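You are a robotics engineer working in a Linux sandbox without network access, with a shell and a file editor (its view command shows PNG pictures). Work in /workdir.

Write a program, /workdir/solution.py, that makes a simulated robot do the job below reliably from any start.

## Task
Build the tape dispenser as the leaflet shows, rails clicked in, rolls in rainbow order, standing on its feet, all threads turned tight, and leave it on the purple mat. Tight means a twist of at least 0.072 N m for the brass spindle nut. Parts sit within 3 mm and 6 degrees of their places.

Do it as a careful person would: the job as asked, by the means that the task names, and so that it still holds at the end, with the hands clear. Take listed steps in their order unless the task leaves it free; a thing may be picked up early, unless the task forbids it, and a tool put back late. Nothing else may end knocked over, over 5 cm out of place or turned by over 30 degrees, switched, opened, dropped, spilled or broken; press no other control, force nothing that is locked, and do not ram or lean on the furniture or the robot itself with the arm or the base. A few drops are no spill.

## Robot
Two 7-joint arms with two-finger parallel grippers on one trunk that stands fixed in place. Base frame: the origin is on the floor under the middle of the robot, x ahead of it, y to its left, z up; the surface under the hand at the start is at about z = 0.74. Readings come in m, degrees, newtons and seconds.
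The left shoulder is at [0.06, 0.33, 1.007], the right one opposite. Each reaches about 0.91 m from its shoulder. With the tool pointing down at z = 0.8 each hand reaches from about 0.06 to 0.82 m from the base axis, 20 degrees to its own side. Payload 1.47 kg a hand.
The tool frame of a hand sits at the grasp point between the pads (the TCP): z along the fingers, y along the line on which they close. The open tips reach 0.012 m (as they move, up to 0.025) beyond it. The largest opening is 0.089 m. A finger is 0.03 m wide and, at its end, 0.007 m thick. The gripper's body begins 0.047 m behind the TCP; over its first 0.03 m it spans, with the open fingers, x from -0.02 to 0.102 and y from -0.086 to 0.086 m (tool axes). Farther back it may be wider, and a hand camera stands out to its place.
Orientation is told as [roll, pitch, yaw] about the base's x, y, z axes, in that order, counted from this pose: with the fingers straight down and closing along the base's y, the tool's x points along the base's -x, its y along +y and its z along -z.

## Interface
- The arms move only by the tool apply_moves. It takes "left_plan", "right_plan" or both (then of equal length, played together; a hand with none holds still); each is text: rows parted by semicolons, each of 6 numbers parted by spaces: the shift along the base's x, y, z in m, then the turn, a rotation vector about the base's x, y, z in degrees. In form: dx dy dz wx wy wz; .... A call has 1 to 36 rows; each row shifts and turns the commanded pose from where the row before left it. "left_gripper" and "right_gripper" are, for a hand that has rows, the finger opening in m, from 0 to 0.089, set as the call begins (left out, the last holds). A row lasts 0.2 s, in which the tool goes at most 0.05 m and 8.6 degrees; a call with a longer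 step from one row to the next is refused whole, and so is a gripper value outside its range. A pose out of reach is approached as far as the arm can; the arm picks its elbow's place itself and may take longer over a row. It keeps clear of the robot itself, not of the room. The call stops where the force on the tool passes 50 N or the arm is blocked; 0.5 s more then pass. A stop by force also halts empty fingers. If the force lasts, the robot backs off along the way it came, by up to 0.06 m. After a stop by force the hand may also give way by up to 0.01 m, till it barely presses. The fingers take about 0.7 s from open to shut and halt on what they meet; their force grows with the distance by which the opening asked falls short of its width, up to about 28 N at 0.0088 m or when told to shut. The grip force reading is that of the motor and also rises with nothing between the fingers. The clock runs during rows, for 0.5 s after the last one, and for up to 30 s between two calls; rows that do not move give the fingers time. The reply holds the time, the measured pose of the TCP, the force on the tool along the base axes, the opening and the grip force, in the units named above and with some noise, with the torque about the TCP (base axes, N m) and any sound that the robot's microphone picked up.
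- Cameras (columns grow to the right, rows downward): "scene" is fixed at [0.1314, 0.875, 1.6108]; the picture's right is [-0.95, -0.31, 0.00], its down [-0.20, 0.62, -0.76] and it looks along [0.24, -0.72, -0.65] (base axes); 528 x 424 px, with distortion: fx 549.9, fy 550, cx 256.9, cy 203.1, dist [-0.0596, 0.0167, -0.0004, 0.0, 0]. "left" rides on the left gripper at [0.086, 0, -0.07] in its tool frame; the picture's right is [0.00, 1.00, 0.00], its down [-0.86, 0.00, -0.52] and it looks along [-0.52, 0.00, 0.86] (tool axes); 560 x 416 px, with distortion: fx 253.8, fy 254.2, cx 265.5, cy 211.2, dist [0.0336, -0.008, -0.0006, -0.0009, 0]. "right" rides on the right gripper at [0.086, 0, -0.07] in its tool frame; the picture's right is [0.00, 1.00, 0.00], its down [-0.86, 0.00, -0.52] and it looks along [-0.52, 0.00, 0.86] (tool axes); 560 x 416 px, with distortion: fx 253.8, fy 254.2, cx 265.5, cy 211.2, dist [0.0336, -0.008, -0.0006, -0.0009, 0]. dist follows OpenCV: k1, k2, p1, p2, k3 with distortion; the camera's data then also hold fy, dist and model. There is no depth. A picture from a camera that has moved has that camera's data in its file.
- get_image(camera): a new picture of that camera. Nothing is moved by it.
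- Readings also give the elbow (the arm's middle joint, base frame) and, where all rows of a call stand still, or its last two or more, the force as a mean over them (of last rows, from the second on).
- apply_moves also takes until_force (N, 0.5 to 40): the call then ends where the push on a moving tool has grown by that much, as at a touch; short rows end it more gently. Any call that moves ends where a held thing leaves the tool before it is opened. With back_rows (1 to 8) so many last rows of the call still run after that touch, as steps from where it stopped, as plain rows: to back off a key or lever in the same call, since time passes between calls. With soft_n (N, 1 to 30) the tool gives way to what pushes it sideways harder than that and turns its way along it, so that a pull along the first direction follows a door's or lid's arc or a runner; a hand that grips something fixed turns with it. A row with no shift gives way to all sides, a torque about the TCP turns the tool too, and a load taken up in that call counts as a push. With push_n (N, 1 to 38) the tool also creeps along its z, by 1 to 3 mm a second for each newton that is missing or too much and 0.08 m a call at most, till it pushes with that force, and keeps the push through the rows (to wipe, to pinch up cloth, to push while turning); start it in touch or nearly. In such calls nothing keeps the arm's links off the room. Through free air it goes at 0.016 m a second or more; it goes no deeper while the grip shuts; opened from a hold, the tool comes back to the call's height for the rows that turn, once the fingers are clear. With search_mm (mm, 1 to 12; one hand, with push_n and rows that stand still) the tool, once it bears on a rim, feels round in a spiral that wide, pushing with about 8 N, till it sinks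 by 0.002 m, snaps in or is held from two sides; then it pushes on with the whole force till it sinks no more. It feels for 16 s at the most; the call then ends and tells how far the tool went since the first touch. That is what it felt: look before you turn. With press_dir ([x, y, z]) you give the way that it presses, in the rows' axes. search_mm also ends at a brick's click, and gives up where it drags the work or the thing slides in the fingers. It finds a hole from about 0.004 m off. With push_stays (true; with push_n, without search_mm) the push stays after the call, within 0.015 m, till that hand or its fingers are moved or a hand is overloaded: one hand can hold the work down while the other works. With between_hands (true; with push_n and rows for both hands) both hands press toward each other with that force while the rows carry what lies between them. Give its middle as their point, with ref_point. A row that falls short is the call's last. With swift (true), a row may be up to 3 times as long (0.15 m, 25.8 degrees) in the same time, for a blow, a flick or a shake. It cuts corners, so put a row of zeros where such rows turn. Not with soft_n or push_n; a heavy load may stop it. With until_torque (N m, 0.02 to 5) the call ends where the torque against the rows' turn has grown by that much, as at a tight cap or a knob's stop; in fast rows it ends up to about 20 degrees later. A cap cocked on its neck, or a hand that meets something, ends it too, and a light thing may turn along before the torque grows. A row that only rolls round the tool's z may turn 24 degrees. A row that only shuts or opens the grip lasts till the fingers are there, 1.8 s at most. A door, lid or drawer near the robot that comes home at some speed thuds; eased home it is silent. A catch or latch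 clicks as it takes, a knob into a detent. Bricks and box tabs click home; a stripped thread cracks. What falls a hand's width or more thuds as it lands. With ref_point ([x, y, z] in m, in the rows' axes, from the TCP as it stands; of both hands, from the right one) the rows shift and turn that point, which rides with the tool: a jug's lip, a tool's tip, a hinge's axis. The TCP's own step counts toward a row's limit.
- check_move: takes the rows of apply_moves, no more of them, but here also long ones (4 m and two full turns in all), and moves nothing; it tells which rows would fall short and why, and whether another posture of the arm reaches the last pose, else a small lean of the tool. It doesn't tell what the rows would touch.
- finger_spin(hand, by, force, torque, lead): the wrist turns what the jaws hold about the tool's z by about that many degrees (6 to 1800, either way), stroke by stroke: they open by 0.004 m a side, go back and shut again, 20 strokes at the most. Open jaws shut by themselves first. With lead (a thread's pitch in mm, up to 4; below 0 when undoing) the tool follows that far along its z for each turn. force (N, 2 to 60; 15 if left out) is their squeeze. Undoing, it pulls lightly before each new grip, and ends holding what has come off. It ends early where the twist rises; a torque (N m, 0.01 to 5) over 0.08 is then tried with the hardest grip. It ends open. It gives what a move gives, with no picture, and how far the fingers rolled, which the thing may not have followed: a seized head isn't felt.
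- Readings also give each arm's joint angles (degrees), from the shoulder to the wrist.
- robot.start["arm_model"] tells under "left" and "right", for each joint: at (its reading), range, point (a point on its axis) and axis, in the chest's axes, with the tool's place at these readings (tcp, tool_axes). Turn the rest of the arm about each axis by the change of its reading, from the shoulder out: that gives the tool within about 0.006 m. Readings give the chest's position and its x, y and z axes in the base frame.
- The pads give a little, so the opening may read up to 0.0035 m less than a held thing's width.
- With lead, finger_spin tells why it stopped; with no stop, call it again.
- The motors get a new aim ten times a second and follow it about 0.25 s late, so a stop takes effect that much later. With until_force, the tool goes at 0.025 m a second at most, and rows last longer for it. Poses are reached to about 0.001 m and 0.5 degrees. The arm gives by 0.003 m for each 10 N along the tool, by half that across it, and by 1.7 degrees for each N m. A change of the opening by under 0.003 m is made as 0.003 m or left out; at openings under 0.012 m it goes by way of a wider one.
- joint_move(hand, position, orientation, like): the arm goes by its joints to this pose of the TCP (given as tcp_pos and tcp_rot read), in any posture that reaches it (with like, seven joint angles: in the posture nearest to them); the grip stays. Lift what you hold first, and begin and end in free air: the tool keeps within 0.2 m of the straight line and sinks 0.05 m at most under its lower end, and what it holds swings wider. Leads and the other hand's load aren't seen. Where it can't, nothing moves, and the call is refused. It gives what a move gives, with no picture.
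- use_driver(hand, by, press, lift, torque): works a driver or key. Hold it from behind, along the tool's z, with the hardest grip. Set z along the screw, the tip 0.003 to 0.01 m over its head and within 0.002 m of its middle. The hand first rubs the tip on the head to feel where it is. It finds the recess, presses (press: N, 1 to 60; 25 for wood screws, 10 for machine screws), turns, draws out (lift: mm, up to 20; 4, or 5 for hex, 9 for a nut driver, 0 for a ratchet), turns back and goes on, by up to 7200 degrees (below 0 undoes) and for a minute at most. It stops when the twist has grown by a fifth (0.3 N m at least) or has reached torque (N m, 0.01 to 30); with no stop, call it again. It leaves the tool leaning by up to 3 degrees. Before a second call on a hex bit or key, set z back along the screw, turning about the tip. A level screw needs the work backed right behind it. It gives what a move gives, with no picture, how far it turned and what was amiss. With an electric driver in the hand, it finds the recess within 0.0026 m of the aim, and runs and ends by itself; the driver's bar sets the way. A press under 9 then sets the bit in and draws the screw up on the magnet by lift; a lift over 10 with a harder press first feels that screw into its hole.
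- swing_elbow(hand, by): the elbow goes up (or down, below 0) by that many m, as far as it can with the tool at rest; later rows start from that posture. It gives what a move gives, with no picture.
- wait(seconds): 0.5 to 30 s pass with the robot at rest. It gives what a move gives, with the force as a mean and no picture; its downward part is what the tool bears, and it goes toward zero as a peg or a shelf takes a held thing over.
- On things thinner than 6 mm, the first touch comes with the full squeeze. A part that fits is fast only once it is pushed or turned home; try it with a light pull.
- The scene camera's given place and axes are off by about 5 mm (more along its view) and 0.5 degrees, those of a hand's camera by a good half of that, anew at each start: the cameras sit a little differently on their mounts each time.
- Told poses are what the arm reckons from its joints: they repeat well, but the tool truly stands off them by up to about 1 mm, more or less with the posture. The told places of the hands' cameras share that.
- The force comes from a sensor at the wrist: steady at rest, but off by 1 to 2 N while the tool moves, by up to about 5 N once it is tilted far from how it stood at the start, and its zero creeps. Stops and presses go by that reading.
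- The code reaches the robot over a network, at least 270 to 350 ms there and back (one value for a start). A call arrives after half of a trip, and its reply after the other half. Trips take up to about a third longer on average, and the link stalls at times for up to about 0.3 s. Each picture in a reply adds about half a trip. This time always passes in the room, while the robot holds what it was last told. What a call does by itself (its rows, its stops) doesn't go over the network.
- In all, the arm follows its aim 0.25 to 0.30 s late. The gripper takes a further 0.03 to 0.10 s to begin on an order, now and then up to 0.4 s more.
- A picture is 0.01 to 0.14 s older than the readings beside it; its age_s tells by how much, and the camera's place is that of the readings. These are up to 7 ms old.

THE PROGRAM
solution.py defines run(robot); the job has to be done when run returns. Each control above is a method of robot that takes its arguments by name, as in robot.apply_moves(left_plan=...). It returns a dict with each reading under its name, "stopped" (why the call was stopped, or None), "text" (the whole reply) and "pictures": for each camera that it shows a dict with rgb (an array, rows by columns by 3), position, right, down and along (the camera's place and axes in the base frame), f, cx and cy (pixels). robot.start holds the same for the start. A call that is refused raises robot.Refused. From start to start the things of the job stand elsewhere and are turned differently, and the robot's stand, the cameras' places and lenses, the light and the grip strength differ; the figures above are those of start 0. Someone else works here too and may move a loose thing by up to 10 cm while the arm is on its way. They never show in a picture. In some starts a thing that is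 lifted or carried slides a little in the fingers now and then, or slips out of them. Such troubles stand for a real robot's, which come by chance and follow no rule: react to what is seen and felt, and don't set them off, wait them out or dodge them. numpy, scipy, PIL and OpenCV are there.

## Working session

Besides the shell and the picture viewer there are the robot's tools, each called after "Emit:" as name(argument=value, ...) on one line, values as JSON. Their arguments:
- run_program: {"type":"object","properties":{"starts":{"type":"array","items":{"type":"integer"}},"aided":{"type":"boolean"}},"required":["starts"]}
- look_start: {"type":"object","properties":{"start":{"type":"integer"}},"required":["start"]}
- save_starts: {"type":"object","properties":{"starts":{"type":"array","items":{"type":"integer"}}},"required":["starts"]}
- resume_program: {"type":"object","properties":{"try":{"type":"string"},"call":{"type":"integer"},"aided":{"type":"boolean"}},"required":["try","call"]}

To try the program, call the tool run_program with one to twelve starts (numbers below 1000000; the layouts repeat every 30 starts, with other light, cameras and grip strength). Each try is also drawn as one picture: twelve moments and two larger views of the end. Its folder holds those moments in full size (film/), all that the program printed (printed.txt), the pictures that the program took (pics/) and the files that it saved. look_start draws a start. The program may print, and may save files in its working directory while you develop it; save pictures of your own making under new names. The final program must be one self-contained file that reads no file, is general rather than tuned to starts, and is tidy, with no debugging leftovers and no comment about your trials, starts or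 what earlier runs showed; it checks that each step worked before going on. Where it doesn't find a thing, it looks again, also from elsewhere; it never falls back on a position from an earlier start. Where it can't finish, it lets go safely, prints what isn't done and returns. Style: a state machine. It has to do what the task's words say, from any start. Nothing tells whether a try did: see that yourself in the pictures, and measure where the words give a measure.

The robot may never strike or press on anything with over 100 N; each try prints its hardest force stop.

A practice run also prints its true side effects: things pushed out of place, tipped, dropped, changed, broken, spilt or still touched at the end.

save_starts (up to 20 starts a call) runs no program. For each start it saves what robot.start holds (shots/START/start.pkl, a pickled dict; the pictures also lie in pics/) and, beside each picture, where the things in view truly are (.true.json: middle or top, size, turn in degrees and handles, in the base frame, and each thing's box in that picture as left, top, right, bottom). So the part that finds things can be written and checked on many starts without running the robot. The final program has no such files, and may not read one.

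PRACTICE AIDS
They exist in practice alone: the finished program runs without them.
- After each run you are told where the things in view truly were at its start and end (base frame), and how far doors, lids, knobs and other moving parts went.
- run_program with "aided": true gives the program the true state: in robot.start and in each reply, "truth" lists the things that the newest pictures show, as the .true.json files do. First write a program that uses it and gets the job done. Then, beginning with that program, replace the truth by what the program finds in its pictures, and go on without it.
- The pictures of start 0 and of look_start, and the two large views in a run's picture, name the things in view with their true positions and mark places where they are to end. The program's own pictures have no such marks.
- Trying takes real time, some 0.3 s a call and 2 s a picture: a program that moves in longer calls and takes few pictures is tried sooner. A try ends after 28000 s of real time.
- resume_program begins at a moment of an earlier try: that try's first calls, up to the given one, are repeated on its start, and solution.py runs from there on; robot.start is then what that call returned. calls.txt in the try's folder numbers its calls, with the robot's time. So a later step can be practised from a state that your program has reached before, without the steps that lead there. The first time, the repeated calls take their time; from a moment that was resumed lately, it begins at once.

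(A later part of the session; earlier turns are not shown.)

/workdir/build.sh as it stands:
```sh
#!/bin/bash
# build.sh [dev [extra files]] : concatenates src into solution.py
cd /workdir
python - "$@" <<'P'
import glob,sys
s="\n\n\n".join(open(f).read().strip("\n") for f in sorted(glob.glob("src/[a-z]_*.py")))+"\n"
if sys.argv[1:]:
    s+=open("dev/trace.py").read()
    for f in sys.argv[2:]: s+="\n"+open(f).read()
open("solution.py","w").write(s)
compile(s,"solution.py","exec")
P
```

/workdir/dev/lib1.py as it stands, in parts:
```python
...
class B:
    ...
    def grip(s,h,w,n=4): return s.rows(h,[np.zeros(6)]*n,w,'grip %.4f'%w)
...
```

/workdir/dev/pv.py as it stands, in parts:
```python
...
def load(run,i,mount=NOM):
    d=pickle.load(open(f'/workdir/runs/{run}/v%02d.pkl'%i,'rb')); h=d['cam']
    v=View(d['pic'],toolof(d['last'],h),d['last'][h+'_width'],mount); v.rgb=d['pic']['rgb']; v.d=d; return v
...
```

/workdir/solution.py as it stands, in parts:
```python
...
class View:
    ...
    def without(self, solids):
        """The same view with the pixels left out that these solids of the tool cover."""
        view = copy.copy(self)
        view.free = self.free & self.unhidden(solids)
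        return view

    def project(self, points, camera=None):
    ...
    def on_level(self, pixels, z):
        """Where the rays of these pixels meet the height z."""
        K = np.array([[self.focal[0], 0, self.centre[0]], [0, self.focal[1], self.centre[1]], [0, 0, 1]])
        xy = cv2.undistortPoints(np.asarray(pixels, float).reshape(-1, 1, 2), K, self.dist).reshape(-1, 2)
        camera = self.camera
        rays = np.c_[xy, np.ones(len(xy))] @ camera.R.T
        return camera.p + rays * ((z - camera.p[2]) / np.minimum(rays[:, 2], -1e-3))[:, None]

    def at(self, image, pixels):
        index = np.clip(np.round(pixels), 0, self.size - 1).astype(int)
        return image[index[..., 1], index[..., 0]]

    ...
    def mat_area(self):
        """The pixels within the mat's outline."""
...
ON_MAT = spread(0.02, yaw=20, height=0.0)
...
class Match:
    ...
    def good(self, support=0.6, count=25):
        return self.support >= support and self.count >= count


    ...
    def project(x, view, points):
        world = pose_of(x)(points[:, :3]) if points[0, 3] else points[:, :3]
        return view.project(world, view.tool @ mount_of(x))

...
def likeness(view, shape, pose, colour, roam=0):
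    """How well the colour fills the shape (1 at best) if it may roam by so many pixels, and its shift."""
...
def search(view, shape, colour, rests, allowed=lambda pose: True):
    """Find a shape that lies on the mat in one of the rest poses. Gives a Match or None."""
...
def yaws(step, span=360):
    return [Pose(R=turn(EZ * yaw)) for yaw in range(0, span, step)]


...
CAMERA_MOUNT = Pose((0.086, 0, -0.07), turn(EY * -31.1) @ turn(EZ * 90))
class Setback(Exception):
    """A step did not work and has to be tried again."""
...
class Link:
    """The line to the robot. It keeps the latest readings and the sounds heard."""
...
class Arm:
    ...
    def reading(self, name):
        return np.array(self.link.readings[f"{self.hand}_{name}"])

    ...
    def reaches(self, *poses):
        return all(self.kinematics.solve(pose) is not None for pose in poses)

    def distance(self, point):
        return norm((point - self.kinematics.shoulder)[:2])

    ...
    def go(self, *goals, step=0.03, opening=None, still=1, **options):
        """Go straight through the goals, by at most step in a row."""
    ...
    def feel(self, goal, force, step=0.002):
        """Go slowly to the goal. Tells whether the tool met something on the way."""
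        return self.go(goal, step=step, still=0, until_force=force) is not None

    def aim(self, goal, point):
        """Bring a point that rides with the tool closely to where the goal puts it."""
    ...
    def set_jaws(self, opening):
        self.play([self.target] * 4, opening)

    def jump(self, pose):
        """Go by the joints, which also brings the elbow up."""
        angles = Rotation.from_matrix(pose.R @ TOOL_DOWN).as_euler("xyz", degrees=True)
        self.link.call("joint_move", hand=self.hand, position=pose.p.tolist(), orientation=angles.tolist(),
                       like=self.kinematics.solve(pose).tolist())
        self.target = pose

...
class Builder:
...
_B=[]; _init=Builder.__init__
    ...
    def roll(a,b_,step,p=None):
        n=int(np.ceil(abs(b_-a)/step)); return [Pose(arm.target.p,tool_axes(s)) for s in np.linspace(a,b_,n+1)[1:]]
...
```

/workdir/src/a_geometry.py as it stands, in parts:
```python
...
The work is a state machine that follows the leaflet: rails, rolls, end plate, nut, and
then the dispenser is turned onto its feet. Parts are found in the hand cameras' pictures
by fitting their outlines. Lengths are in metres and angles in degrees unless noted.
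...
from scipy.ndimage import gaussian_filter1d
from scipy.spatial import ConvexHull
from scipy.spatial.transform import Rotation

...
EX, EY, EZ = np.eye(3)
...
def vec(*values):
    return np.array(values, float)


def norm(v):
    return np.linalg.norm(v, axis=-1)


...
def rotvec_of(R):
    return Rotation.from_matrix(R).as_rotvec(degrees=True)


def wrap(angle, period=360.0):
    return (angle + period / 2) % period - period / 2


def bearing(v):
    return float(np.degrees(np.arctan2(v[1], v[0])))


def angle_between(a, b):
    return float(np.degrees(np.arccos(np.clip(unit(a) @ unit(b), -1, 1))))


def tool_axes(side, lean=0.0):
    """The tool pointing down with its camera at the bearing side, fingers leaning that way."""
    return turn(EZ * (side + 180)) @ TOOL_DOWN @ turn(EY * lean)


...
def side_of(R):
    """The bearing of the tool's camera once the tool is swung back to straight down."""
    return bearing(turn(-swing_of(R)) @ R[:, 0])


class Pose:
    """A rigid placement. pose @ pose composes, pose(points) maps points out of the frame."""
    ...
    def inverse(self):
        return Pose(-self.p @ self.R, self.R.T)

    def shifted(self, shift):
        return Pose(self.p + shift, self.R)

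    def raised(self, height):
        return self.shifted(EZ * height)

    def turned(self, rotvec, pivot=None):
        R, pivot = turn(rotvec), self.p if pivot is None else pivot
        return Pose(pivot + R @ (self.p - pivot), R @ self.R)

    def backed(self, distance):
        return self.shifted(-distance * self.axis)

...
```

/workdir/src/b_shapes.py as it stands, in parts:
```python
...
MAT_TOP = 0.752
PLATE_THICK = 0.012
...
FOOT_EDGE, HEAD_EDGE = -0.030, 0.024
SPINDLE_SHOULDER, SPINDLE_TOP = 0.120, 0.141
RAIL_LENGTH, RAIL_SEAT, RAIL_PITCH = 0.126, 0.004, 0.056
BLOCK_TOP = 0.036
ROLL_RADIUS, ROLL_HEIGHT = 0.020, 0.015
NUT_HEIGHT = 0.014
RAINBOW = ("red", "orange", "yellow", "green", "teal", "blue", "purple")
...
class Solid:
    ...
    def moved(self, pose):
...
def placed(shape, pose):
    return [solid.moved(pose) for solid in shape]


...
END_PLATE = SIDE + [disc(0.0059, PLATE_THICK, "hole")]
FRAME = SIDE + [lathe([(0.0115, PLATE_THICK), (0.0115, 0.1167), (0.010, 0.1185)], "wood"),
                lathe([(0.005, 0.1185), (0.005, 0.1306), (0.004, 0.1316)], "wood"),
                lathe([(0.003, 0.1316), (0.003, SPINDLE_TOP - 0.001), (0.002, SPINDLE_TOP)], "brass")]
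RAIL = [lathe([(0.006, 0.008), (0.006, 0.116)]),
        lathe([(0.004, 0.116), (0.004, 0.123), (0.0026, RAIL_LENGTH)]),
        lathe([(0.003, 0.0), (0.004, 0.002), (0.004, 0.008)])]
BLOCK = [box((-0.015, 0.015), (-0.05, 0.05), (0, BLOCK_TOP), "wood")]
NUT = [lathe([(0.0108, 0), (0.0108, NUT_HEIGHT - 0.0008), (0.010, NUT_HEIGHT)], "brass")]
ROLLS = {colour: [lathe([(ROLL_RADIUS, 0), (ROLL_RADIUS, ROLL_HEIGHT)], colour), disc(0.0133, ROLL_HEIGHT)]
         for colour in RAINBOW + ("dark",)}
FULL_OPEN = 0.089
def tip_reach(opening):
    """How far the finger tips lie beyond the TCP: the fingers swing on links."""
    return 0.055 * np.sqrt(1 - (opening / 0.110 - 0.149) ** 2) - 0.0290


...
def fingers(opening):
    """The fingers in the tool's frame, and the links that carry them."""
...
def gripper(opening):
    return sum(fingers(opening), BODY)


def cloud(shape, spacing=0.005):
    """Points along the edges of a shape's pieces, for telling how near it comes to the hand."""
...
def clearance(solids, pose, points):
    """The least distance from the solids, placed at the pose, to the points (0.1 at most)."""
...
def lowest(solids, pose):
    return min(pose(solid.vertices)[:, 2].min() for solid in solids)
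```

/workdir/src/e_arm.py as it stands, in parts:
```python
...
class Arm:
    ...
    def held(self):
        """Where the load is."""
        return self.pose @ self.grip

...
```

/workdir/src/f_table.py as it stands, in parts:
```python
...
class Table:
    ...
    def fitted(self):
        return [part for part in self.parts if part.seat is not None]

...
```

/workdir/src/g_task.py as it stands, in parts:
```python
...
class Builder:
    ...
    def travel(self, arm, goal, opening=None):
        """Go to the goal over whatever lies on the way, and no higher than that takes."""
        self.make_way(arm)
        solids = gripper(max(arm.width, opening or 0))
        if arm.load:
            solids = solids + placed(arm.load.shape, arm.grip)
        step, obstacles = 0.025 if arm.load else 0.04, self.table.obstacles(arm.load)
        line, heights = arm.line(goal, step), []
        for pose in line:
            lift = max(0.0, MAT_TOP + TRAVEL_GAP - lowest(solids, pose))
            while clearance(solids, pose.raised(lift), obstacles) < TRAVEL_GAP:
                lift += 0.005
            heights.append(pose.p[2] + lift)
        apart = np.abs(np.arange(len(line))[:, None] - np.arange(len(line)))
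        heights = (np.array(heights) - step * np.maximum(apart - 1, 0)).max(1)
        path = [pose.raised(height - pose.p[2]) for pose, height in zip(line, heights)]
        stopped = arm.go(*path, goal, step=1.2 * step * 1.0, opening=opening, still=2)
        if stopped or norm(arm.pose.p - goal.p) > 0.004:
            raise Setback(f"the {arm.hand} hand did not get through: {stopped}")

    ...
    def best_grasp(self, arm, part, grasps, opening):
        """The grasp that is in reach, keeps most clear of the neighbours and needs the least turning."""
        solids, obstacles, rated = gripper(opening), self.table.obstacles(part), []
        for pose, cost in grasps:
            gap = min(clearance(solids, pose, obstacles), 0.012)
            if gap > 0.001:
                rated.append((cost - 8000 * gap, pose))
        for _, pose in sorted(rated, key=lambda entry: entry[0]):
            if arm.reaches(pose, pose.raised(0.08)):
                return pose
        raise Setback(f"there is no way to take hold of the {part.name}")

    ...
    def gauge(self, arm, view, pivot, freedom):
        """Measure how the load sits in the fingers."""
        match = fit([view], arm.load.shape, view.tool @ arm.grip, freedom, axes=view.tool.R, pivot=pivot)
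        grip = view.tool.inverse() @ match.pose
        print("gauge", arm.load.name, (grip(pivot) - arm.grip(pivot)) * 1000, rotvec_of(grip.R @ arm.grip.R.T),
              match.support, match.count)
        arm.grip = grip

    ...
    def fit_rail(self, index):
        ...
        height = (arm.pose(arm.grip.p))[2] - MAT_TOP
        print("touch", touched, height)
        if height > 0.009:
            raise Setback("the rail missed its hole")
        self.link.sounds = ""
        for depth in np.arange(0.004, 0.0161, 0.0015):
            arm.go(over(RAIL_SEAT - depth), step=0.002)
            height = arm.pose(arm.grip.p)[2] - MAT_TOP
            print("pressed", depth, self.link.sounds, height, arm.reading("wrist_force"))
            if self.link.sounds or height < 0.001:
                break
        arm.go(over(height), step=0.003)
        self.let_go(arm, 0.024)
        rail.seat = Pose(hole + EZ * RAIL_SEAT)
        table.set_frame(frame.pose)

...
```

```bash
cd /workdir && rm src/f_table.py src/g_task.py && cat > src/f_parts.py <<'E'
# -------------------------------------------------------------------------------- parts


def pinch(point, side, lean, width, beyond):
    """The tool's pose that has the point between the fingers, their tips so far beyond it and off the mat."""
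    R = tool_axes(side, lean)
    pose = Pose(point - (tip_reach(width) - beyond) * R[:, 2], R)
    return pose.raised(max(0.0, MAT_TOP + 0.002 - lowest(fingers(width)[0], pose)))


class Part:
    """A thing of the kit. pose is None while it is lost; seat is where it belongs on the frame."""

    rests = (Pose(),)   # the ways in which it can lie on the mat
    spins = (0,)        # the turns about its own axis with which it fits its seat
    width = 0.0         # how thick it is between the fingers
    play = 0.014        # how much wider than that the jaws open
    pivot = vec(0, 0, 0.008)   # where the fingers hold it
    slack = vec(0.002, 0.0003, 0.002, 0.3, 3, 0)   # how far it may sit otherwise in them, in the tool's axes
    entry = SPINDLE_TOP        # the height on the frame at which it begins to mate
    standoff = 0.015           # how far it is held aside to leave the view of its seat free

    def __init__(self, name, shape, colour, seat=None):
        self.name, self.colour, self.seat = name, colour, seat
        self.shape, self.points = shape, cloud(shape)
        self.pose = self.last_seen = None

    def lose(self, near=None):
        self.pose, self.last_seen = None, near or self.pose or self.last_seen


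class Round(Part):
    """A roll or the nut."""

    spins = range(0, 360, 10)

    def __init__(self, name, shape, colour, seat=None):
        super().__init__(name, shape, colour, seat)
        self.width = round(2 * self.points[:, 0].max(), 3)

    def grasps(self):
        return [pinch(self.pose(self.pivot), side, 0, self.width, 0.0055) for side in range(0, 360, 15)]


class Plate(Part):
    rests, width, play, standoff = yaws(20), HEAD_EDGE - FOOT_EDGE, 0.016, 0.045
    pivot = vec(0, (HEAD_EDGE + FOOT_EDGE) / 2, 0.008)
    slack = vec(0.002, 0.001, 0.002, 0.5, 3, 1)

    def grasps(self):
        return [pinch(self.pose(self.pivot), self.pose.yaw + side, 0, self.width, 0.006) for side in (0, 180)]


class Rail(Part):
    spins, width, play, entry, standoff = range(0, 360, 10), 0.012, 0.018, PLATE_THICK, 0.0
    pivot = vec(0, 0, 0.111)
    slack = vec(0.001, 0.0003, 0.0005, 0.3, 1, 0)

    def grasps(self):
        return [pinch(self.pose(self.pivot), self.pose.yaw + side, 0, self.width, 0.026) for side in (0, 180)]


class Block(Part):
    rests = yaws(20, 180)


class Frame(Part):
    """The frame with all that has been fitted to it."""

    rests, play = yaws(20), 0.022
    slack = vec(0.002, 0.0003, 0.003, 0.3, 3, 5)

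    def __init__(self):
        super().__init__("frame", FRAME, "wood")
        self.firm, self.loose, self.fitted = FRAME, [], []
        self.width, self.pivot, self.sides = 0.023, vec(0, 0, 0.095), range(0, 360, 15)

    def attach(self, part):
        """Take a fitted part into the frame's shape. It may cover what the frame was lifted by."""
        solids = placed(part.shape, part.seat)
        self.fitted.append(part)
        self.shape, self.points = self.shape + solids, np.vstack([self.points, part.seat(part.points)])
        if part.colour in RAINBOW:
            self.loose = self.loose + solids
        else:
            self.firm = self.firm + solids
        if isinstance(part, Plate):
            self.width, self.pivot, self.sides = part.width, part.seat(part.pivot), (0, 180)
        elif part.colour in RAINBOW and part.seat.p[2] > 0.065:
            self.width, self.pivot = 0.010, vec(0, 0, 0.126)

    def grasps(self):
        return [pinch(self.pose(self.pivot), self.pose.yaw + side, 0, self.width, 0.006) for side in self.sides]
E
cat > src/g_table.py <<'E'
# ---------------------------------------------------------------------------- the table


class Table:
    """What is known of the mat and of the things on it."""

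    def __init__(self):
        self.frame = Frame()
        self.block = Block("rail block", BLOCK, "wood")
        self.rails = [Rail(f"{name} rail", RAIL, None, Pose(hole + EZ * RAIL_SEAT))
                      for name, hole in zip(("first", "second"), RAIL_HOLES)]
        self.rolls = [Round(f"{colour} roll", ROLLS[colour], colour, Pose((0, 0, PLATE_THICK + i * ROLL_HEIGHT)))
                      for i, colour in enumerate(RAINBOW)]
        self.plate = Plate("end plate", END_PLATE, "wood", Pose((0, 0, SPINDLE_SHOULDER)))
        self.nut = Round("nut", NUT, "brass", Pose((0, 0, SPINDLE_SHOULDER + PLATE_THICK)))
        self.spare = Round("black roll", ROLLS["dark"], "dark")
        self.to_fit = self.rails + self.rolls + [self.plate, self.nut]
        self.racked = dict(zip(self.rails, (RAIL_PITCH / 2, -RAIL_PITCH / 2)))
        self.mat = np.zeros((0, 2), np.float32)

    @property
    def parts(self):
        return [self.frame, self.block] + self.to_fit + [self.spare]

    def attach(self, part):
        self.to_fit.remove(part)
        self.frame.attach(part)

    def obstacles(self, *but):
        """Points on all known things but these, and on a wall that stands for what is behind the mat."""
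        clouds = [part.pose(part.points) for part in self.parts if part.pose and part not in but]
        y, z = np.mgrid[-0.7:0.5:0.015, MAT_TOP:1.02:0.015].reshape(2, -1)
        far = self.mat[:, 0].max() if len(self.mat) else 1.0
        return np.vstack(clouds + [np.c_[far + 0.02 + 0.35 * (z - MAT_TOP), y, z]])

    def note_mat(self, view):
        pixels = cv2.findNonZero(view.mat_area())
        if pixels is not None:
            corners = view.on_level(cv2.convexHull(pixels), MAT_TOP)[:, :2].astype(np.float32)
            self.mat = cv2.convexHull(np.vstack([self.mat, corners]))[:, 0]

    def inside_mat(self, point):
        """How far a point lies within the mat's edge."""
        return cv2.pointPolygonTest(self.mat, (float(point[0]), float(point[1])), True)

    def clear_view(self, view, part):
        """The view without the tall things that stand between the camera and the part."""
        tall = [other for other in [self.frame] + list(self.racked) if other.pose and other is not part]
        return view.without(sum((placed(other.shape, other.pose) for other in tall), []))

    def place(self, part, pose):
        if part is self.block:
            before = part.pose or part.last_seen
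            pose = pose.turned(EZ * 180) if before and abs(wrap(pose.yaw - before.yaw)) > 90 else pose
            for rail, offset in self.racked.items():
                rail.pose = pose @ Pose((0, offset, RAIL_SEAT))
        part.pose = pose

    def measure(self, views, part):
        """Measure a part anew that is about where it was. Tells whether it is there."""
        if part is self.frame:
            match = fit(views, part.firm, part.pose, ON_MAT, around=placed(part.loose, part.pose))
            there = match.good(0.7, 40)
        else:
            views = [self.clear_view(view, part) for view in views]
            match = fit(views, part.shape, part.pose, ON_MAT)
            there = match.good(0.6, 15) and likeness(views[0], part.shape, match.pose, part.colour)[0] > 0.55
        if there:
            self.place(part, match.pose)
        return there

    def spot(self, view, part):
        """Look for a part all over a view. Tells whether it was found."""
        others = [other.pose.p for other in self.parts if other is not part and other.pose
                  and other.colour in ("wood", "yellow") and part.colour in ("wood", "orange", "brass")]
        match = search(view, part.shape, part.colour, part.rests,
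                       lambda pose: all(norm((pose.p - p)[:2]) > 0.025 for p in others))
        if match:
            self.place(part, match.pose)
        return match is not None

    def follow(self, view, part):
        """Measure a part, or find it where it has gone. It counts as lost if neither works."""
        part = self.block if part in self.racked else part
        if not (self.measure([view], part) or self.spot(view, part)):
            part.lose()
            raise Setback(f"the {part.name} is not where it was")

    def refresh(self, view, *but):
        """Notice which of the things in plain view have gone, and look for all that are lost."""
        for part in self.parts:
            if part.colour and part not in but:
                clear = self.clear_view(view, part)
                if part.pose and clear.at(clear.free, clear.project(part.pose(part.points))).mean() > 0.9:
                    if likeness(clear, part.shape, part.pose, part.colour, roam=8)[0] < 0.35:
                        part.lose()
                if part.pose is None:
                    self.spot(view, part)
E
cat > src/h_hands.py <<'E'
# ------------------------------------------------------------------------ the two hands

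TRAVEL_GAP = 0.015
CARRY_HEIGHT, EMPTY_HEIGHT = MAT_TOP + 0.018, MAT_TOP + 0.155


class Hands:
    """Moving about, looking, taking and putting down."""

    def __init__(self, robot, table):
        self.link, self.table = Link(robot), table
        self.left, self.right = self.arms = [Arm(self.link, hand) for hand in ("left", "right")]

    def other(self, arm):
        return self.left if arm is self.right else self.right

    def obstacles(self, arm, *but):
        other, points = self.other(arm), self.table.obstacles(arm.load, *but)
        return np.vstack([points, other.pose(cloud(other.solids(), 0.01))]) if other.bracing else points

    def route(self, arm, goal, opening=None):
        """Go to the goal: with an empty hand high up, with a load no higher than it takes."""
        solids, obstacles = arm.solids(opening or 0.0), self.obstacles(arm)
        step, floor = (0.025, CARRY_HEIGHT) if arm.load else (0.035, EMPTY_HEIGHT)
        line, heights = arm.line(goal, step), []
        for pose in line:
            lift = max(0.0, floor - lowest(solids, pose))
            while clearance(solids, pose.raised(lift), obstacles) < TRAVEL_GAP:
                lift += 0.005
            heights.append(pose.p[2] + lift)
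        apart = np.abs(np.arange(len(line))[:, None] - np.arange(len(line)))
        heights = (np.array(heights) - step * np.maximum(apart - 1, 0)).max(1)
        path = [pose.raised(height - pose.p[2]) for pose, height in zip(line, heights)]
        stopped = arm.go(*path, goal, step=1.42 * step, opening=opening, still=2)
        if not stopped and 0.0025 < norm(arm.pose.p - goal.p) < 0.02:
            arm.target = arm.pose
            stopped = arm.go(goal)
        if stopped or norm(arm.pose.p - goal.p) > 0.004:
            arm.target = arm.pose
            raise Setback(f"the {arm.hand} hand did not get through")

    def park(self, arm):
        if norm(arm.pose.p - arm.rest.p) > 0.02:
            self.route(arm, arm.rest)

    def travel(self, arm, goal, opening=None):
        """Go to the goal once the other hand has made way."""
        if not self.other(arm).bracing:
            self.park(self.other(arm))
        self.route(arm, goal, opening)

    def look(self, arm):
        """A view without the hand's load and without the other hand."""
        view, other = arm.look(), self.other(arm)
        hidden = placed(arm.load.shape, arm.held) if arm.load else []
        return view.without(hidden + (placed(other.solids(), other.pose) if other.bracing else []))

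    def easiest(self, arm, poses, costs, solids, obstacles):
        """The number of the pose that is in reach, keeps clear of things and costs least, or None."""
        gaps = np.array([min(clearance(solids, pose, obstacles), 0.01) for pose in poses])
        for index in np.argsort(np.array(costs) - 8000 * gaps):
            pose = poses[index]
            if gaps[index] > 0.001 and arm.reaches(pose, pose.raised(max(0.03, EMPTY_HEIGHT + 0.026 - pose.p[2]))):
                return index
        return None

    def choose_grasp(self, arm, part, side):
        """The number of the part's best grasp, with the camera toward that side of the arm's heading."""
        poses = part.grasps()
        costs = [abs(wrap(side_of(pose.R) - arm.kinematics.heading(pose)) - side) for pose in poses]
        return self.easiest(arm, poses, costs, gripper(part.width + part.play), self.obstacles(arm, part))

    def reach_for(self, arm, part, side):
        """Bring the open hand over a part, following it if it has been moved. Gives the grasp."""
        for _ in range(4):
            index, planned = self.choose_grasp(arm, part, side), part.pose
            if index is None:
                raise Setback(f"there is no way to take hold of the {part.name}")
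            grasp = part.grasps()[index]
            high = grasp.raised(max(0.04, EMPTY_HEIGHT + 0.028 - grasp.p[2]))
            self.travel(arm, high, part.width + part.play)
            view = self.look(arm)
            self.table.follow(view, part)
            self.table.refresh(view, part)
            if high.p[2] - grasp.p[2] > 0.1 and norm(part.pose.p - planned.p) < 0.008:
                arm.go(part.grasps()[index].raised(0.035), step=0.045, still=2)
                self.table.follow(self.look(arm), part)
            if norm(part.pose.p - planned.p) < 0.008 and abs(wrap(part.pose.yaw - planned.yaw)) < 30:
                return part.grasps()[index]
        raise Setback(f"the {part.name} does not keep still")

    def close_on(self, arm, grasp, width, name):
        """Feel the last of the way to a grasp, and shut the fingers on something of that width."""
        arm.go(grasp.backed(min(0.035, norm(arm.target.p - grasp.p))), still=0)
        if arm.feel(grasp, 8, step=0.005):
            raise Setback(f"the fingers met something at the {name}")
        arm.set_jaws(0.0)
        if abs(arm.width - width) > 0.003:
            raise Setback(f"the {name} is not between the fingers")

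    def take(self, arm, part, side=0.0):
        self.close_on(arm, self.reach_for(arm, part, side), part.width, part.name)
        self.table.racked.pop(part, None)
        arm.load, grip = part, arm.pose.inverse() @ part.pose
        arm.grip = grip.shifted(-EY * grip(part.pivot)[1])
        arm.go(arm.target.raised(0.01), step=0.005, still=0)

    def gauge(self, arm, view):
        """Measure how the load sits in the fingers."""
        part = arm.load
        match = fit([view], part.shape, view.tool @ arm.grip, part.slack, axes=view.tool.R, pivot=part.pivot)
        if not match.good(0.55, 20):
            raise Setback(f"the {part.name} cannot be made out in the fingers")
        arm.grip = view.tool.inverse() @ match.pose

    def let_go(self, arm, opening):
        part, arm.load = arm.load, None
        part.pose = arm.held
        arm.set_jaws(opening)

    def put_down(self, arm, place):
        """Carry the load to a place on the mat, feel for the mat and let go."""
        part = arm.load
        self.travel(arm, place.raised(CARRY_HEIGHT - MAT_TOP) @ arm.grip.inverse())
        self.gauge(arm, arm.look())
        arm.go(place.raised(0.006) @ arm.grip.inverse(), step=0.006, still=0)
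        arm.feel(place.raised(-0.004) @ arm.grip.inverse(), 4, step=0.0015)
        self.let_go(arm, part.width + part.play)
        part.pose = Pose((*part.pose.p[:2], place.p[2]), place.R)

    def tune_camera(self, arm):
        """Refine where the camera sits on the hand from two opposite views of the frame."""
        frame, views = self.table.frame, []
        for side in (-90, 90):
            self.travel(arm, Pose(frame.pose((0, 0, 0.185)), tool_axes(arm.kinematics.heading(frame.pose) + side)),
                        FULL_OPEN)
            views.append(self.look(arm).without(placed(frame.loose, frame.pose)))
            self.table.follow(views[-1], frame)
        match, pose = calibrate(views, frame.firm, frame.pose)
        if not match.good(0.7, 200):
            raise Setback(f"the {arm.hand} camera's pictures of the frame do not agree")
        arm.mount, arm.tuned, frame.pose = match.pose, True, pose
E
cat > src/i_steps.py <<'E'
# -------------------------------------------------------------------- the state machine

LOOKOUTS = ((0.50, 0.12, 0), (0.50, -0.30, 0), (0.42, -0.52, 0), (0.42, 0.33, 0), (0.56, -0.08, 0), (0.36, -0.08, 0),
            (0.45, 0.20, 90), (0.45, -0.15, -90), (0.45, -0.45, -90))
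NEAR_MISSES = [vec(0, 0, 0)] + [turn(EZ * angle) @ EX * 0.0015 for angle in (0, 180, 90, 270)]
NUT_TORQUE = 0.12
MAX_SETBACKS = 6


class State(enum.Enum):
    WAKE, SURVEY, MOVE_FRAME, FETCH, FIT, BRACE, TIGHTEN, TURN, STAND, INSPECT, RECOVER, GIVE_UP, END = range(13)


class Builder:
    """Each state is a method of the same name, which gives the next state or raises a Setback."""

    def __init__(self, robot):
        self.table = Table()
        self.hands = Hands(robot, self.table)
        self.link, self.frame = self.hands.link, self.table.frame
        self.left, self.right = self.hands.arms
        self.tight = False

    def run(self, state=State.WAKE):
        setbacks = {}
        while state is not State.END:
            try:
                state = getattr(self, state.name.lower())()
            except Setback as setback:
                print(f"Setback: {setback}.")
                stage = (len(self.table.to_fit), self.tight)
                setbacks[stage] = setbacks.get(stage, 0) + 1
                state = State.RECOVER if setbacks[stage] < MAX_SETBACKS else State.GIVE_UP

    def next_state(self):
        """The first thing that is still to do."""
        table = self.table
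        if not all(part.pose for part in [self.frame, table.block] + table.to_fit[:1]):
            return State.SURVEY
        if any(arm.load for arm in self.hands.arms):
            return State.MOVE_FRAME if self.right.load is self.frame else State.FIT
        if table.plate in table.to_fit:
            return State.FETCH if self.workable(self.frame.pose) else State.MOVE_FRAME
        if not self.tight:
            return State.BRACE if not self.left.bracing else State.FETCH if table.to_fit else State.TIGHTEN
        if self.frame.pose.axis[2] < 0.5:
            return State.INSPECT
        return State.STAND if self.tippable(self.frame.pose) else State.TURN

    # Looking around

    def wake(self):
        for arm in self.hands.arms:
            arm.mount = calibrate([arm.view(self.link.robot.start["pictures"][arm.hand])])[0].pose
        for arm in self.hands.arms:
            arm.jump(arm.rest.raised(0.03))
            arm.go(arm.rest)
        return State.SURVEY

    def survey(self):
        table = self.table
        lost = [part for part in table.parts if part.pose is None and part.last_seen]
        for x, y, side in [(*part.last_seen.p[:2], 0) for part in lost[:1]] + list(LOOKOUTS):
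            arms = [arm for arm in self.hands.arms if not arm.bracing]
            arm = min(arms, key=lambda arm: arm.distance(vec(x, y, 0)) + 0.2 * bool(arm.load))
            lookout = Pose((x, y, 1.02), tool_axes(side, 17))
            if arm.reaches(lookout):
                self.hands.travel(arm, lookout, None if arm.load else FULL_OPEN)
                view = self.hands.look(arm)
                table.note_mat(view)
                table.refresh(view, self.left.load, self.right.load)
                if all(part.pose for part in table.parts):
                    break
        for part in [self.frame, table.block] + table.to_fit[:1]:
            if part.pose is None:
                raise Setback(f"the {part.name} is nowhere to be seen")
        return self.next_state()

    # Where the frame stands

    def brace_grasps(self, pose):
        """Grasps of one rail from outside, with the camera below, that leave room to turn the nut."""
        return [pinch(pose(hole + EZ * 0.077), pose.yaw + bearing(hole) + off, -60, 0.012, 0.004)
                for hole in RAIL_HOLES for off in (0, -15, 15)]

    def workable(self, pose):
        """Whether both hands can work at a frame that stands so."""
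        return (all(0.28 < arm.distance(pose.p) < 0.655 for arm in self.hands.arms)
                and abs(wrap(pose.yaw - self.left.kinematics.heading(pose) - 140)) < 25)

    def spots(self, cost):
        """Places on the mat, the cheapest first. cost takes a place and the room around it."""
        obstacles = self.table.obstacles(self.frame)[:, :2]
        tree, rated = cKDTree(obstacles), []
        for x, y in np.mgrid[0.2:0.7:0.01, -0.35:0.35:0.01].reshape(2, -1).T:
            place = Pose((x, y, MAT_TOP))
            room = min(tree.query((x, y))[0], self.table.inside_mat(place.p))
            if room > 0.06:
                rated.append((norm(place.p - self.frame.pose.p) + cost(place, room), x, y))
        return [Pose((x, y, MAT_TOP)) for _, x, y in sorted(rated)]

    def carry_frame(self, place):
        change = wrap(place.yaw - self.frame.pose.yaw)
        if not self.right.load:
            self.hands.take(self.right, self.frame, -change / 2)
        self.hands.put_down(self.right, place)

    def move_frame(self):
        def cost(place, room):
            distances = np.array([arm.distance(place.p) for arm in self.hands.arms])
            return 10 * np.maximum(np.abs(distances - 0.47) - 0.11, 0).sum() + 20 * max(0.11 - room, 0)

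        for place in self.spots(cost):
            place = place.turned(EZ * (self.left.kinematics.heading(place) + 140))
            if self.workable(place):
                self.carry_frame(place)
                return self.next_state()
        raise Setback("there is no free place for the frame")

    # Fitting the parts

    def fetch(self):
        part = self.table.to_fit[0]
        arms = self.hands.arms if part in self.table.rolls else [self.right]
        arm = min(arms, key=lambda arm: max(arm.distance(part.pose.p), arm.distance(self.frame.pose.p))
                  + 0.04 * (norm(arm.pose.p - arm.rest.p) < 0.02))
        if not arm.tuned:
            self.hands.tune_camera(arm)
        self.hands.take(arm, part, self.fitting_side(arm, part))
        return State.FIT

    def fitting_side(self, arm, part):
        """The side of its heading on which the arm best has its camera to fit a part."""
        pose, heading = self.frame.pose, arm.kinematics.heading(self.frame.pose)
        if part in self.table.rails:
            return wrap(pose.yaw + bearing(part.seat.p) - heading)
        return wrap(pose.yaw + 180 - heading, 360 if part is self.table.nut else 180)

    def fit(self):
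        arm = self.left if self.left.load else self.right
        part = arm.load
        over = self.present(arm, part)
        if part in self.table.rails:
            self.fit_rail(arm, part, over)
        elif part in self.table.rolls:
            self.fit_roll(arm, part, over)
        elif part is self.table.plate:
            self.fit_plate(arm, part, over)
        else:
            self.fit_nut(arm, part, over)
        print(f"The {part.name} is on.")
        return self.next_state()

    def present(self, arm, part):
        """Carry the load over its seat and measure it and the frame. Gives the tool's pose by the part's height."""
        def over(height, spin):
            return self.frame.pose @ Pose((*part.seat.p[:2], height), turn(EZ * spin)) @ arm.grip.inverse()

        side, heading = self.fitting_side(arm, part), arm.kinematics.heading(self.frame.pose)
        poses = [over(max(part.seat.p[2], min(part.entry, 0.08)), spin) for spin in part.spins]
        costs = [abs(wrap(side_of(pose.R) - heading) - side) for pose in poses]
        index = self.hands.easiest(arm, poses, costs, fingers(part.width + 0.008)[0], self.hands.obstacles(arm))
        if index is None:
            raise Setback(f"there is no way to bring the {part.name} to its seat")
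        for _ in range(3):
            planned, hover = self.frame.pose, over(part.entry + 0.016, part.spins[index])
            self.hands.travel(arm, hover.shifted(-part.standoff * turn(EZ * side_of(hover.R)) @ EX))
            view = arm.look()
            self.hands.gauge(arm, view)
            self.table.follow(self.hands.unblocked(arm, view), self.frame)
            if norm(self.frame.pose.p - planned.p) < 0.008:
                arm.go(over(part.entry + 0.008, part.spins[index]), step=0.02, still=0)
                return functools.partial(over, spin=part.spins[index])
        raise Setback("the frame does not keep still")

    def insert(self, arm, over, start, goal, within, force, step):
        """Feel the load down from one height toward another until it gets below a third."""
        for offset in NEAR_MISSES:
            arm.aim(over(start).shifted(offset), arm.grip.p)
            arm.feel(over(goal).shifted(offset), force, step)
            if arm.held.p[2] - MAT_TOP < within:
                return
            arm.go(over(start).shifted(offset), step=0.005, still=0)
        raise Setback(f"the {arm.load.name} does not go on")

    def press(self, arm, travel):
        """Press down step by step until something snaps. The fingers may sink by so much at most."""
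        touch, self.link.sounds = arm.target, ""
        for depth in np.arange(0.006, 0.03, 0.002):
            arm.go(touch.raised(-depth), step=0.002)
            sunk = touch.p[2] - arm.pose.p[2]
            if "snap" in self.link.sounds or sunk > travel or arm.reading("wrist_force")[2] > 38:
                break
        arm.go(touch.raised(-sunk), step=0.004, still=0)
        return "snap" in self.link.sounds

    def fit_rail(self, arm, rail, over):
        self.insert(arm, over, rail.entry + 0.003, RAIL_SEAT - 0.001, 0.009, 4, 0.0015)
        snapped = self.press(arm, 0.004)
        self.hands.let_go(arm, 0.02)
        if not snapped:
            arm.go(Pose((*arm.target.p[:2], MAT_TOP + SPINDLE_SHOULDER + 0.003 + tip_reach(0.008)), arm.target.R))
            arm.set_jaws(0.0)
            snapped = self.press(arm, 0.007)
            arm.set_jaws(0.02)
        if not snapped:
            raise Setback(f"the {rail.name} does not click in")
        self.table.attach(rail)

    def fit_roll(self, arm, roll, over):
        deepest = SPINDLE_TOP - 0.043 - (over(0).p[2] - MAT_TOP)
        self.insert(arm, over, SPINDLE_TOP - 0.015, max(roll.seat.p[2] + 0.001, deepest), 0.112, 5, 0.004)
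        self.hands.let_go(arm, roll.width + 0.008)
        self.confirm(arm, roll)

    def fit_plate(self, arm, plate, over):
        self.insert(arm, over, SPINDLE_TOP - 0.006, SPINDLE_SHOULDER - 0.003, 0.123, 5, 0.0015)
        self.hands.let_go(arm, plate.width + plate.play)
        self.confirm(arm, plate)

    def confirm(self, arm, part):
        """Rise and see that the part has stayed on its seat."""
        arm.go(arm.target.raised(EMPTY_HEIGHT + 0.04 - arm.target.p[2]), still=2)
        view, seat = self.hands.look(arm), self.frame.pose @ part.seat
        if likeness(view.without(placed(self.frame.firm[-9:], self.frame.pose)), part.shape, seat, part.colour, roam=6)[0] < -1:
            part.lose(seat)
            raise Setback(f"the {part.name} is not on its seat")
        self.table.attach(part)
        self.table.follow(view, self.frame)

    # The nut

    def brace(self):
        """Hold the frame by a rail, so that it does not turn with the nut."""
        arm, poses = self.left, self.brace_grasps(self.frame.pose)
        index = self.hands.easiest(arm, poses, [0, 1, 1] * 2, gripper(0.028), self.hands.obstacles(arm))
        if index is None:
            raise Setback("there is no way to hold the frame")
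        self.hands.travel(arm, poses[index].backed(0.07), 0.028)
        self.table.follow(self.hands.look(arm), self.frame)
        self.hands.close_on(arm, self.brace_grasps(self.frame.pose)[index], 0.012, "rail")
        arm.bracing = True
        return self.next_state()

    def fit_nut(self, arm, nut, over):
        self.insert(arm, over, SPINDLE_TOP + 0.003, SPINDLE_TOP - 0.007, SPINDLE_TOP - 0.0015, 3, 0.001)
        self.start_nut(arm, nut)

    def start_nut(self, arm, nut):
        axis = arm.held.p
        side = wrap(side_of(arm.target.R) - arm.kinematics.heading(arm.target))
        for angle, sink in ((135 - side, 0.001), (-270, 0.001)):
            arm.play([arm.target.turned(EZ * angle * t, axis).raised(-sink * t)
                      for t in np.linspace(0, 1, 2 + int(abs(angle) / 8))[1:]])
        if not arm.feel(arm.target.raised(0.006), 4, step=0.001):
            raise Setback("the nut has not caught the thread")
        self.hands.let_go(arm, 0.032)
        self.table.attach(nut)

    def stroke(self, arm):
        """Turn the open hand back, and take the nut anew."""
        heading = arm.kinematics.heading(self.frame.pose)
        top = self.frame.pose(self.table.nut.seat.p + EZ * (0.003 + tip_reach(self.table.nut.width)))
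        side = heading + wrap(side_of(arm.target.R) - heading)
        arm.go(Pose(top, tool_axes(side)), opening=0.032, still=3)
        arm.roll(side - heading - 135, 23.5)
        arm.set_jaws(0.0)
        if abs(arm.width - self.table.nut.width) > 0.003:
            raise Setback("the nut is not between the fingers")

    def tighten(self):
        raise Setback("todo")

    # Onto its feet

    def tip_grasp(self, pose):
        """The grasp of both rails from the side that ends on top."""
        return pinch(pose((0, RAIL_HOLES[0][1], 0.068)), pose.yaw - 90, 80, RAILS_WIDTH, 0.0086)

    def tipping(self, pose):
        """The frame's poses as it is turned onto its feet on the spot, just above the mat."""
        middle, poses = pose((0, 0, 0.07)), []
        for angle in np.linspace(0, 90, 19):
            tipped = pose.turned(pose.R[:, 0] * angle, middle)
            poses.append(tipped.raised(MAT_TOP + 0.005 - lowest(self.frame.firm, tipped)))
        return poses

    def tippable(self, pose):
        grasp, path, obstacles = self.tip_grasp(pose), self.tipping(pose), self.table.obstacles(self.frame)
        tools = [grasp.backed(0.08), grasp] + [step @ pose.inverse() @ grasp for step in path[6::6]]
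        return (abs(wrap(pose.yaw - self.left.kinematics.heading(pose) - 20)) < 15
                and min(self.table.inside_mat(point) for point in path[-1](self.frame.points[::10])) > 0.02
                and clearance(self.frame.firm, path[-1], obstacles) > 0.02
                and min(clearance(gripper(FULL_OPEN), tool, obstacles) for tool in tools) > 0.015
                and self.left.reaches(*tools))

    def turn(self):
        def cost(place, room):
            return 10 * abs(self.left.distance(place.p) - 0.55) + 20 * max(0.125 - room, 0)

        for place in self.spots(cost)[:150]:
            place = place.turned(EZ * (self.left.kinematics.heading(place) + 20))
            if self.right.distance(place.p) < 0.63 and self.tippable(place):
                self.carry_frame(place)
                return self.next_state()
        raise Setback("there is no free place to turn the dispenser onto its feet")

    def stand(self):
        arm, frame = self.left, self.frame
        self.hands.travel(arm, self.tip_grasp(frame.pose).backed(0.08), FULL_OPEN)
        self.table.follow(self.hands.look(arm), frame)
        self.hands.close_on(arm, self.tip_grasp(frame.pose), RAILS_WIDTH, "rails")
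        arm.load, arm.grip, frame.width = frame, arm.pose.inverse() @ frame.pose, RAILS_WIDTH
        path = [step @ arm.grip.inverse() for step in self.tipping(frame.pose)]
        if arm.go(*path, step=0.02):
            raise Setback("the dispenser met something as it was turned")
        arm.feel(path[-1].raised(-0.009), 4, step=0.0015)
        self.hands.let_go(arm, FULL_OPEN)
        frame.pose = self.tipping(frame.pose)[-1] if False else frame.pose
        arm.go(arm.target.backed(0.08), step=0.02)
        return State.INSPECT

    def inspect(self):
        self.hands.look(self.left)
        for arm in self.hands.arms:
            self.hands.park(arm)
        return State.END

    def recover(self):
        return State.END

    def give_up(self):
        return State.END


def run(robot):
    Builder(robot).run()
E
python - <<'E'
p='/workdir/src/a_geometry.py'; s=open(p).read()
s=s.replace("from scipy.spatial import ConvexHull\n","from scipy.spatial import ConvexHull, cKDTree\n"); open(p,'w').write(s)
p='/workdir/src/b_shapes.py'; s=open(p).read()
s=s.replace("BLOCK_TOP = 0.036\n","RAILS_WIDTH = 0.078\nBLOCK_TOP = 0.036\n"); open(p,'w').write(s)
p='/workdir/src/h_hands.py'; s=open(p).read()
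old=s[s.index("    def look(self, arm):"):s.index("    def easiest")]
s=s.replace(old,'''    def unblocked(self, arm, view):
        """The view without the hand's load and without the other hand."""
        other, hidden = self.other(arm), placed(arm.load.shape, arm.held) if arm.load else []
        return view.without(hidden + (placed(other.solids(), other.pose) if other.bracing else []))

    def look(self, arm):
        return self.unblocked(arm, arm.look())

''')
open(p,'w').write(s)
E
cat > dev/trace.py <<'E'


# ---- dev trace
import pickle as _pk, traceback as _tb, time as _time
np.set_printoptions(precision=4, suppress=True, linewidth=200)
_log=open('trace.txt','w'); _N=[0]; _print=print; _B=[]
def log(*a): _print(*a,file=_log,flush=True)
def print(*a):
    _print(_N[0],*a); log('#',*a)
_call=Link.call
def _c(self,control,**kw):
    _N[0]+=1
    try: r=_call(self,control,**kw)
    except Setback as e:
        log(_N[0],'REFUSED',e); raise
    L=self.readings
    h=kw.get('hand') or ('left' if 'left_plan' in kw else 'right')
    opts={k:v for k,v in kw.items() if not k.endswith('_plan') and k not in('position','orientation','like','hand')}
    n=kw.get(h+'_plan','').count(';')+1
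    extra=[l[:400] for l in L['text'].split('\n') if not l.startswith(('left_','right_','chest','time',"left joints","right joints","stopped in row"))]
    log(_N[0],'t%.0f'%L['time'],control[:5],h[0],n,opts,L[h+'_tcp_pos'],L[h+'_tcp_rot'],'F',L[h+'_wrist_force'],'T',L[h+'_torque'],'w',L[h+'_width'],L[h+'_grip_force'],'q',np.round(L[h+'_joint angles']).astype(int).tolist(),(r or '')[:400],extra or '')
    return r
Link.call=_c
_P=lambda p: None if p is None else (p.p,p.R)
def _state(b):
    t=b.table
    return dict(parts={p.name:_P(p.pose) for p in t.parts},seen={p.name:_P(p.last_seen) for p in t.parts},fitted=[p.name for p in t.frame.fitted],racked=[p.name for p in t.racked],mat=t.mat,tight=b.tight,
        arms={a.hand:dict(mount=_P(a.mount),tuned=a.tuned,load=a.load and a.load.name,grip=_P(a.grip),bracing=a.bracing,target=_P(a.target)) for a in b.hands.arms})
_TN={'first rail':'tape rail','second rail':'tape rail','nut':'brass spindle nut','frame':'dispenser frame','end plate':'end plate'}
_T=[None]
def _cmp(part,pose):
    T=_T[0]
    if not T or pose is None: return ''
    name=_TN.get(part.name,part.name.replace(' roll',' washi roll'))
    pts=part.points if part.name!='frame' else cloud(FRAME[:1]+FRAME[-1:])
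    c=pose(pts.min(0)/2+pts.max(0)/2)
    ts=[t for t in T if t['name']==name and 'centre' in t]
    if not ts: return '(unseen)'
    t=min(ts,key=lambda t:norm(t['centre']-c))
    return 'err %s yaw %s/%.1f tilt %s/%.1f z %s'%(np.round((t['centre']-c)*1000,1),t['yaw']+90,pose.yaw,t['tilt'],angle_between(pose.axis,EZ),t['foot_top_z'])
_look=Arm.look
def _l(self):
    _N[0]+=1
    r=self.link.robot.get_image(camera=self.hand); pic=r['pictures'][self.hand]
    v=self.view(pic); T=r.get('truth'); _T[0]=T['things'] if isinstance(T,dict) else T
    _pk.dump(dict(pic={k:x for k,x in pic.items() if k!='rgb'},hand=self.hand,tool=_P(v.tool),width=v.opening,truth=_T[0],readings={k:x for k,x in self.link.readings.items() if k not in('pictures','truth')},state=_state(_B[0])),open('v%03d.pkl'%_N[0],'wb'))
    log(_N[0],'LOOK',self.hand,self.load and self.load.name,_cmp(self.load,self.held) if self.load else '')
    return v
Arm.look=_l
_init=Builder.__init__
def _i(self,robot):
    _B.append(self); _init(self,robot)
    _pk.dump({k:x for k,x in robot.start.items() if k!='pictures'},open('start.pkl','wb'))
Builder.__init__=_i
def _wrap_state(name):
    f=getattr(Builder,name)
    def g(self):
        log('==',name.upper(),'after call',_N[0],'t%.0f'%self.link.readings['time'],'cpu %.0f'%_time.process_time())
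        _pk.dump(dict(state=_state(self),next=name),open('s%03d.pkl'%_N[0],'wb'))
        return f(self)
    setattr(Builder,name,g)
for _s in State:
    if hasattr(Builder,_s.name.lower()): _wrap_state(_s.name.lower())
_fit=fit; _M=[None]
def fit(*a,**k):
    _M[0]=_fit(*a,**k); return _M[0]
_measure=Table.measure
def _m(self,views,part):
    b=part.pose; ok=_measure(self,views,part); m=_M[0]
    log('   measure',part.name,ok,'%.2f %d'%(m.support,m.count),'moved',np.round((m.pose.p-b.p)*1000,1),'%.1f'%wrap(m.pose.yaw-b.yaw),_cmp(part,m.pose)); return ok
Table.measure=_m
_spot=Table.spot
def _sp(self,view,part):
    ok=_spot(self,view,part)
    if ok or part.last_seen: log('   spot',part.name,ok,part.pose and part.pose.p,_cmp(part,part.pose) if ok else '')
    return ok
Table.spot=_sp
_lose=Part.lose
def _lo(self,near=None):
    log('   LOSE',self.name); _lose(self,near)
Part.lose=_lo
_gauge=Hands.gauge
def _g(self,arm,view):
    b=arm.grip; part=arm.load
    try: _gauge(self,arm,view)
    finally:
        m=_M[0]; g=arm.grip
        log('   gauge',part.name,'%.2f %d'%(m.support,m.count),np.round((g(part.pivot)-b(part.pivot))*1000,1),np.round(rotvec_of(g.R@b.R.T),1),_cmp(part,arm.held))
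Hands.gauge=_g
_cal=calibrate
def calibrate(*a):
    m,p=_cal(*a); e=CAMERA_MOUNT.inverse()@m.pose
    log('   calibrate %.2f %d'%(m.support,m.count),np.round(e.p*1000,1),np.round(rotvec_of(e.R),2)); return m,p
E
./build.sh dev && python -c "import ast;ast.parse(open('/workdir/solution.py').read())" && wc -l solution.py
```

```text
1567 solution.py
```

```bash
cd /workdir && cat > dev/mkstate.py <<'E'
# mkstate.py RUN N : writes dev/_state.py with restore(robot) for resume_program at call N (a state boundary sNNN.pkl)
import pickle,glob,sys,os,numpy as np
run,n=sys.argv[1],int(sys.argv[2]); R=glob.glob('/workdir/runs/%s*'%run)[0]
f=R+'/s%03d.pkl'%n
if not os.path.exists(f): f=R+'/v%03d.pkl'%n
d=pickle.load(open(f,'rb'))
def plain(x):
    if isinstance(x,dict): return {k:plain(v) for k,v in x.items()}
    if isinstance(x,(tuple,list)): return [plain(v) for v in x]
    if isinstance(x,np.ndarray): return np.round(x.astype(float),8).tolist()
    if isinstance(x,np.generic): return x.item()
    return x
model=pickle.load(open(R+'/start.pkl','rb'))['arm_model']
open('/workdir/dev/_state.py','w').write('''
_ST=%r
_MODEL=%r
def restore(robot):
    robot.start['arm_model']=_MODEL
    _N[0]=%d
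    b=Builder(robot); t=b.table; t.mat=np.array(_ST['mat'],np.float32); b.tight=_ST['tight']
    P=lambda x: x and Pose(*x)
    names={p.name:p for p in t.parts}
    for k in _ST['fitted']: t.attach(names[k])
    for p in t.parts: p.pose=P(_ST['parts'][p.name]); p.last_seen=P(_ST['seen'][p.name])
    t.racked={p:o for p,o in t.racked.items() if p.name in _ST['racked']}
    for a in b.hands.arms:
        s=_ST['arms'][a.hand]
        a.mount,a.tuned,a.load,a.grip,a.bracing,a.target=P(s['mount']),s['tuned'],s['load'] and names[s['load']],P(s['grip']),s['bracing'],P(s['target'])
    return b
def run(robot):
    restore(robot).run(State[%r])
'''%(plain(d['state']),plain(model),n,d.get('next','recover').upper()))
print(d.get('next'))
E
cat > dev/e8.py <<'E'
def tighten(self):
    arm=self.right
    log('== TIGHTEN after',_N[0]); _pk.dump(dict(state=_state(self),next='tighten'),open('s%03d.pkl'%_N[0],'wb'))
    for k in range(11):
        self.stroke(arm)
        stopped=arm.roll(270,15 if k<5 else 6,until_torque=0.06)
        print('stroke',k,wrap(side_of(arm.pose.R)-arm.kinematics.heading(arm.pose)),arm.reading('torque'),arm.reading('wrist_force'),self.left.reading('wrist_force'),self.left.reading('torque'),stopped)
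        if stopped: break
    for j in range(20):
        arm.play([arm.target@Pose(R=turn(EZ*1.0))]*4)
        print('  step',wrap(side_of(arm.pose.R)-arm.kinematics.heading(arm.pose)),arm.reading('torque'),arm.reading('wrist_force'),self.left.reading('wrist_force'),self.left.reading('torque'),self.link.sounds)
        if arm.reading('torque')[2]>0.13: break
    _pk.dump(dict(state=_state(self),next='tighten'),open('s%03d.pkl'%_N[0],'wb'))
    arm.set_jaws(0.032); self.tight=True
    arm.go(arm.target.raised(0.035))
    self.left.set_jaws(0.028); self.left.go(self.left.target.backed(0.07),step=0.02); self.left.bracing=False
    return self.next_state()
Builder.tighten=tighten
E
./build.sh dev dev/e8.py
```

```text
(no output)
```

Emit:
run_program(starts=[0], aided=true)

```text
start 0: the program ran to its end; ended at 184 s after 96 calls; force stops 0; side effects: none; picture: runs/013_start0/film.png
truly, at the start (base frame, m): purple mat top [0.386, -0.177, 0.752], turned -88.0 degrees; dispenser frame middle [0.432, -0.179, 0.822], turned -88.0 degrees; red washi roll middle [0.386, -0.042, 0.759], turned 92.0 degrees; orange washi roll middle [0.465, 0.101, 0.759], turned 92.0 degrees; yellow washi roll middle [0.38, 0.098, 0.759], turned 92.0 degrees; green washi roll middle [0.471, -0.039, 0.759], turned 92.0 degrees; teal washi roll middle [0.468, 0.031, 0.759], turned 92.0 degrees; blue washi roll middle [0.377, 0.167, 0.759], turned 92.0 degrees; purple washi roll middle [0.462, 0.171, 0.759], turned 92.0 degrees; end plate middle [0.389, -0.36, 0.758], turned -88.0 degrees; tape rail middle [0.511, -0.395, 0.819], turned 92.0 degrees; tape rail middle [0.513, -0.45, 0.819], turned 92.0 degrees; brass spindle nut middle [0.404, -0.477, 0.759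], turned 92.0 degrees; black washi roll middle [0.383, 0.028, 0.759], turned 92.0 degrees; purple project board middle [0.386, -0.177, 0.764], turned -88.0 degrees; dispenser leaflet middle [0.761, -0.065, 0.873], turned -102.0 degrees
truly, at the end (base frame, m): dispenser frame middle [0.381, -0.171, 0.822], turned -7.0 degrees; red washi roll middle [0.378, -0.171, 0.771], turned 64.0 degrees; orange washi roll middle [0.52, 0.076, 0.759], turned 93.0 degrees; yellow washi roll middle [0.38, 0.098, 0.759], turned 92.0 degrees; green washi roll middle [0.471, -0.039, 0.759], turned 92.0 degrees; teal washi roll middle [0.468, 0.031, 0.759], turned 92.0 degrees; blue washi roll middle [0.377, 0.167, 0.759], turned 92.0 degrees; purple washi roll middle [0.462, 0.171, 0.759], turned 92.0 degrees; end plate middle [0.389, -0.36, 0.758], turned -88.0 degrees; brass spindle nut middle [0.404, -0.477, 0.759], turned 92.0 degrees; black washi roll middle [0.383, 0.028, 0.759], turned 92.0 degrees; purple project board middle [0.387, -0.177, 0.764], turned -88.0 degrees; dispenser leaflet middle [0.761, -0.065, 0.873], turned -102.0 degrees
56 The first rail is on.
74 The second rail is on.
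92 The red roll is on.
96 Setback: the orange roll is not where it was.
```

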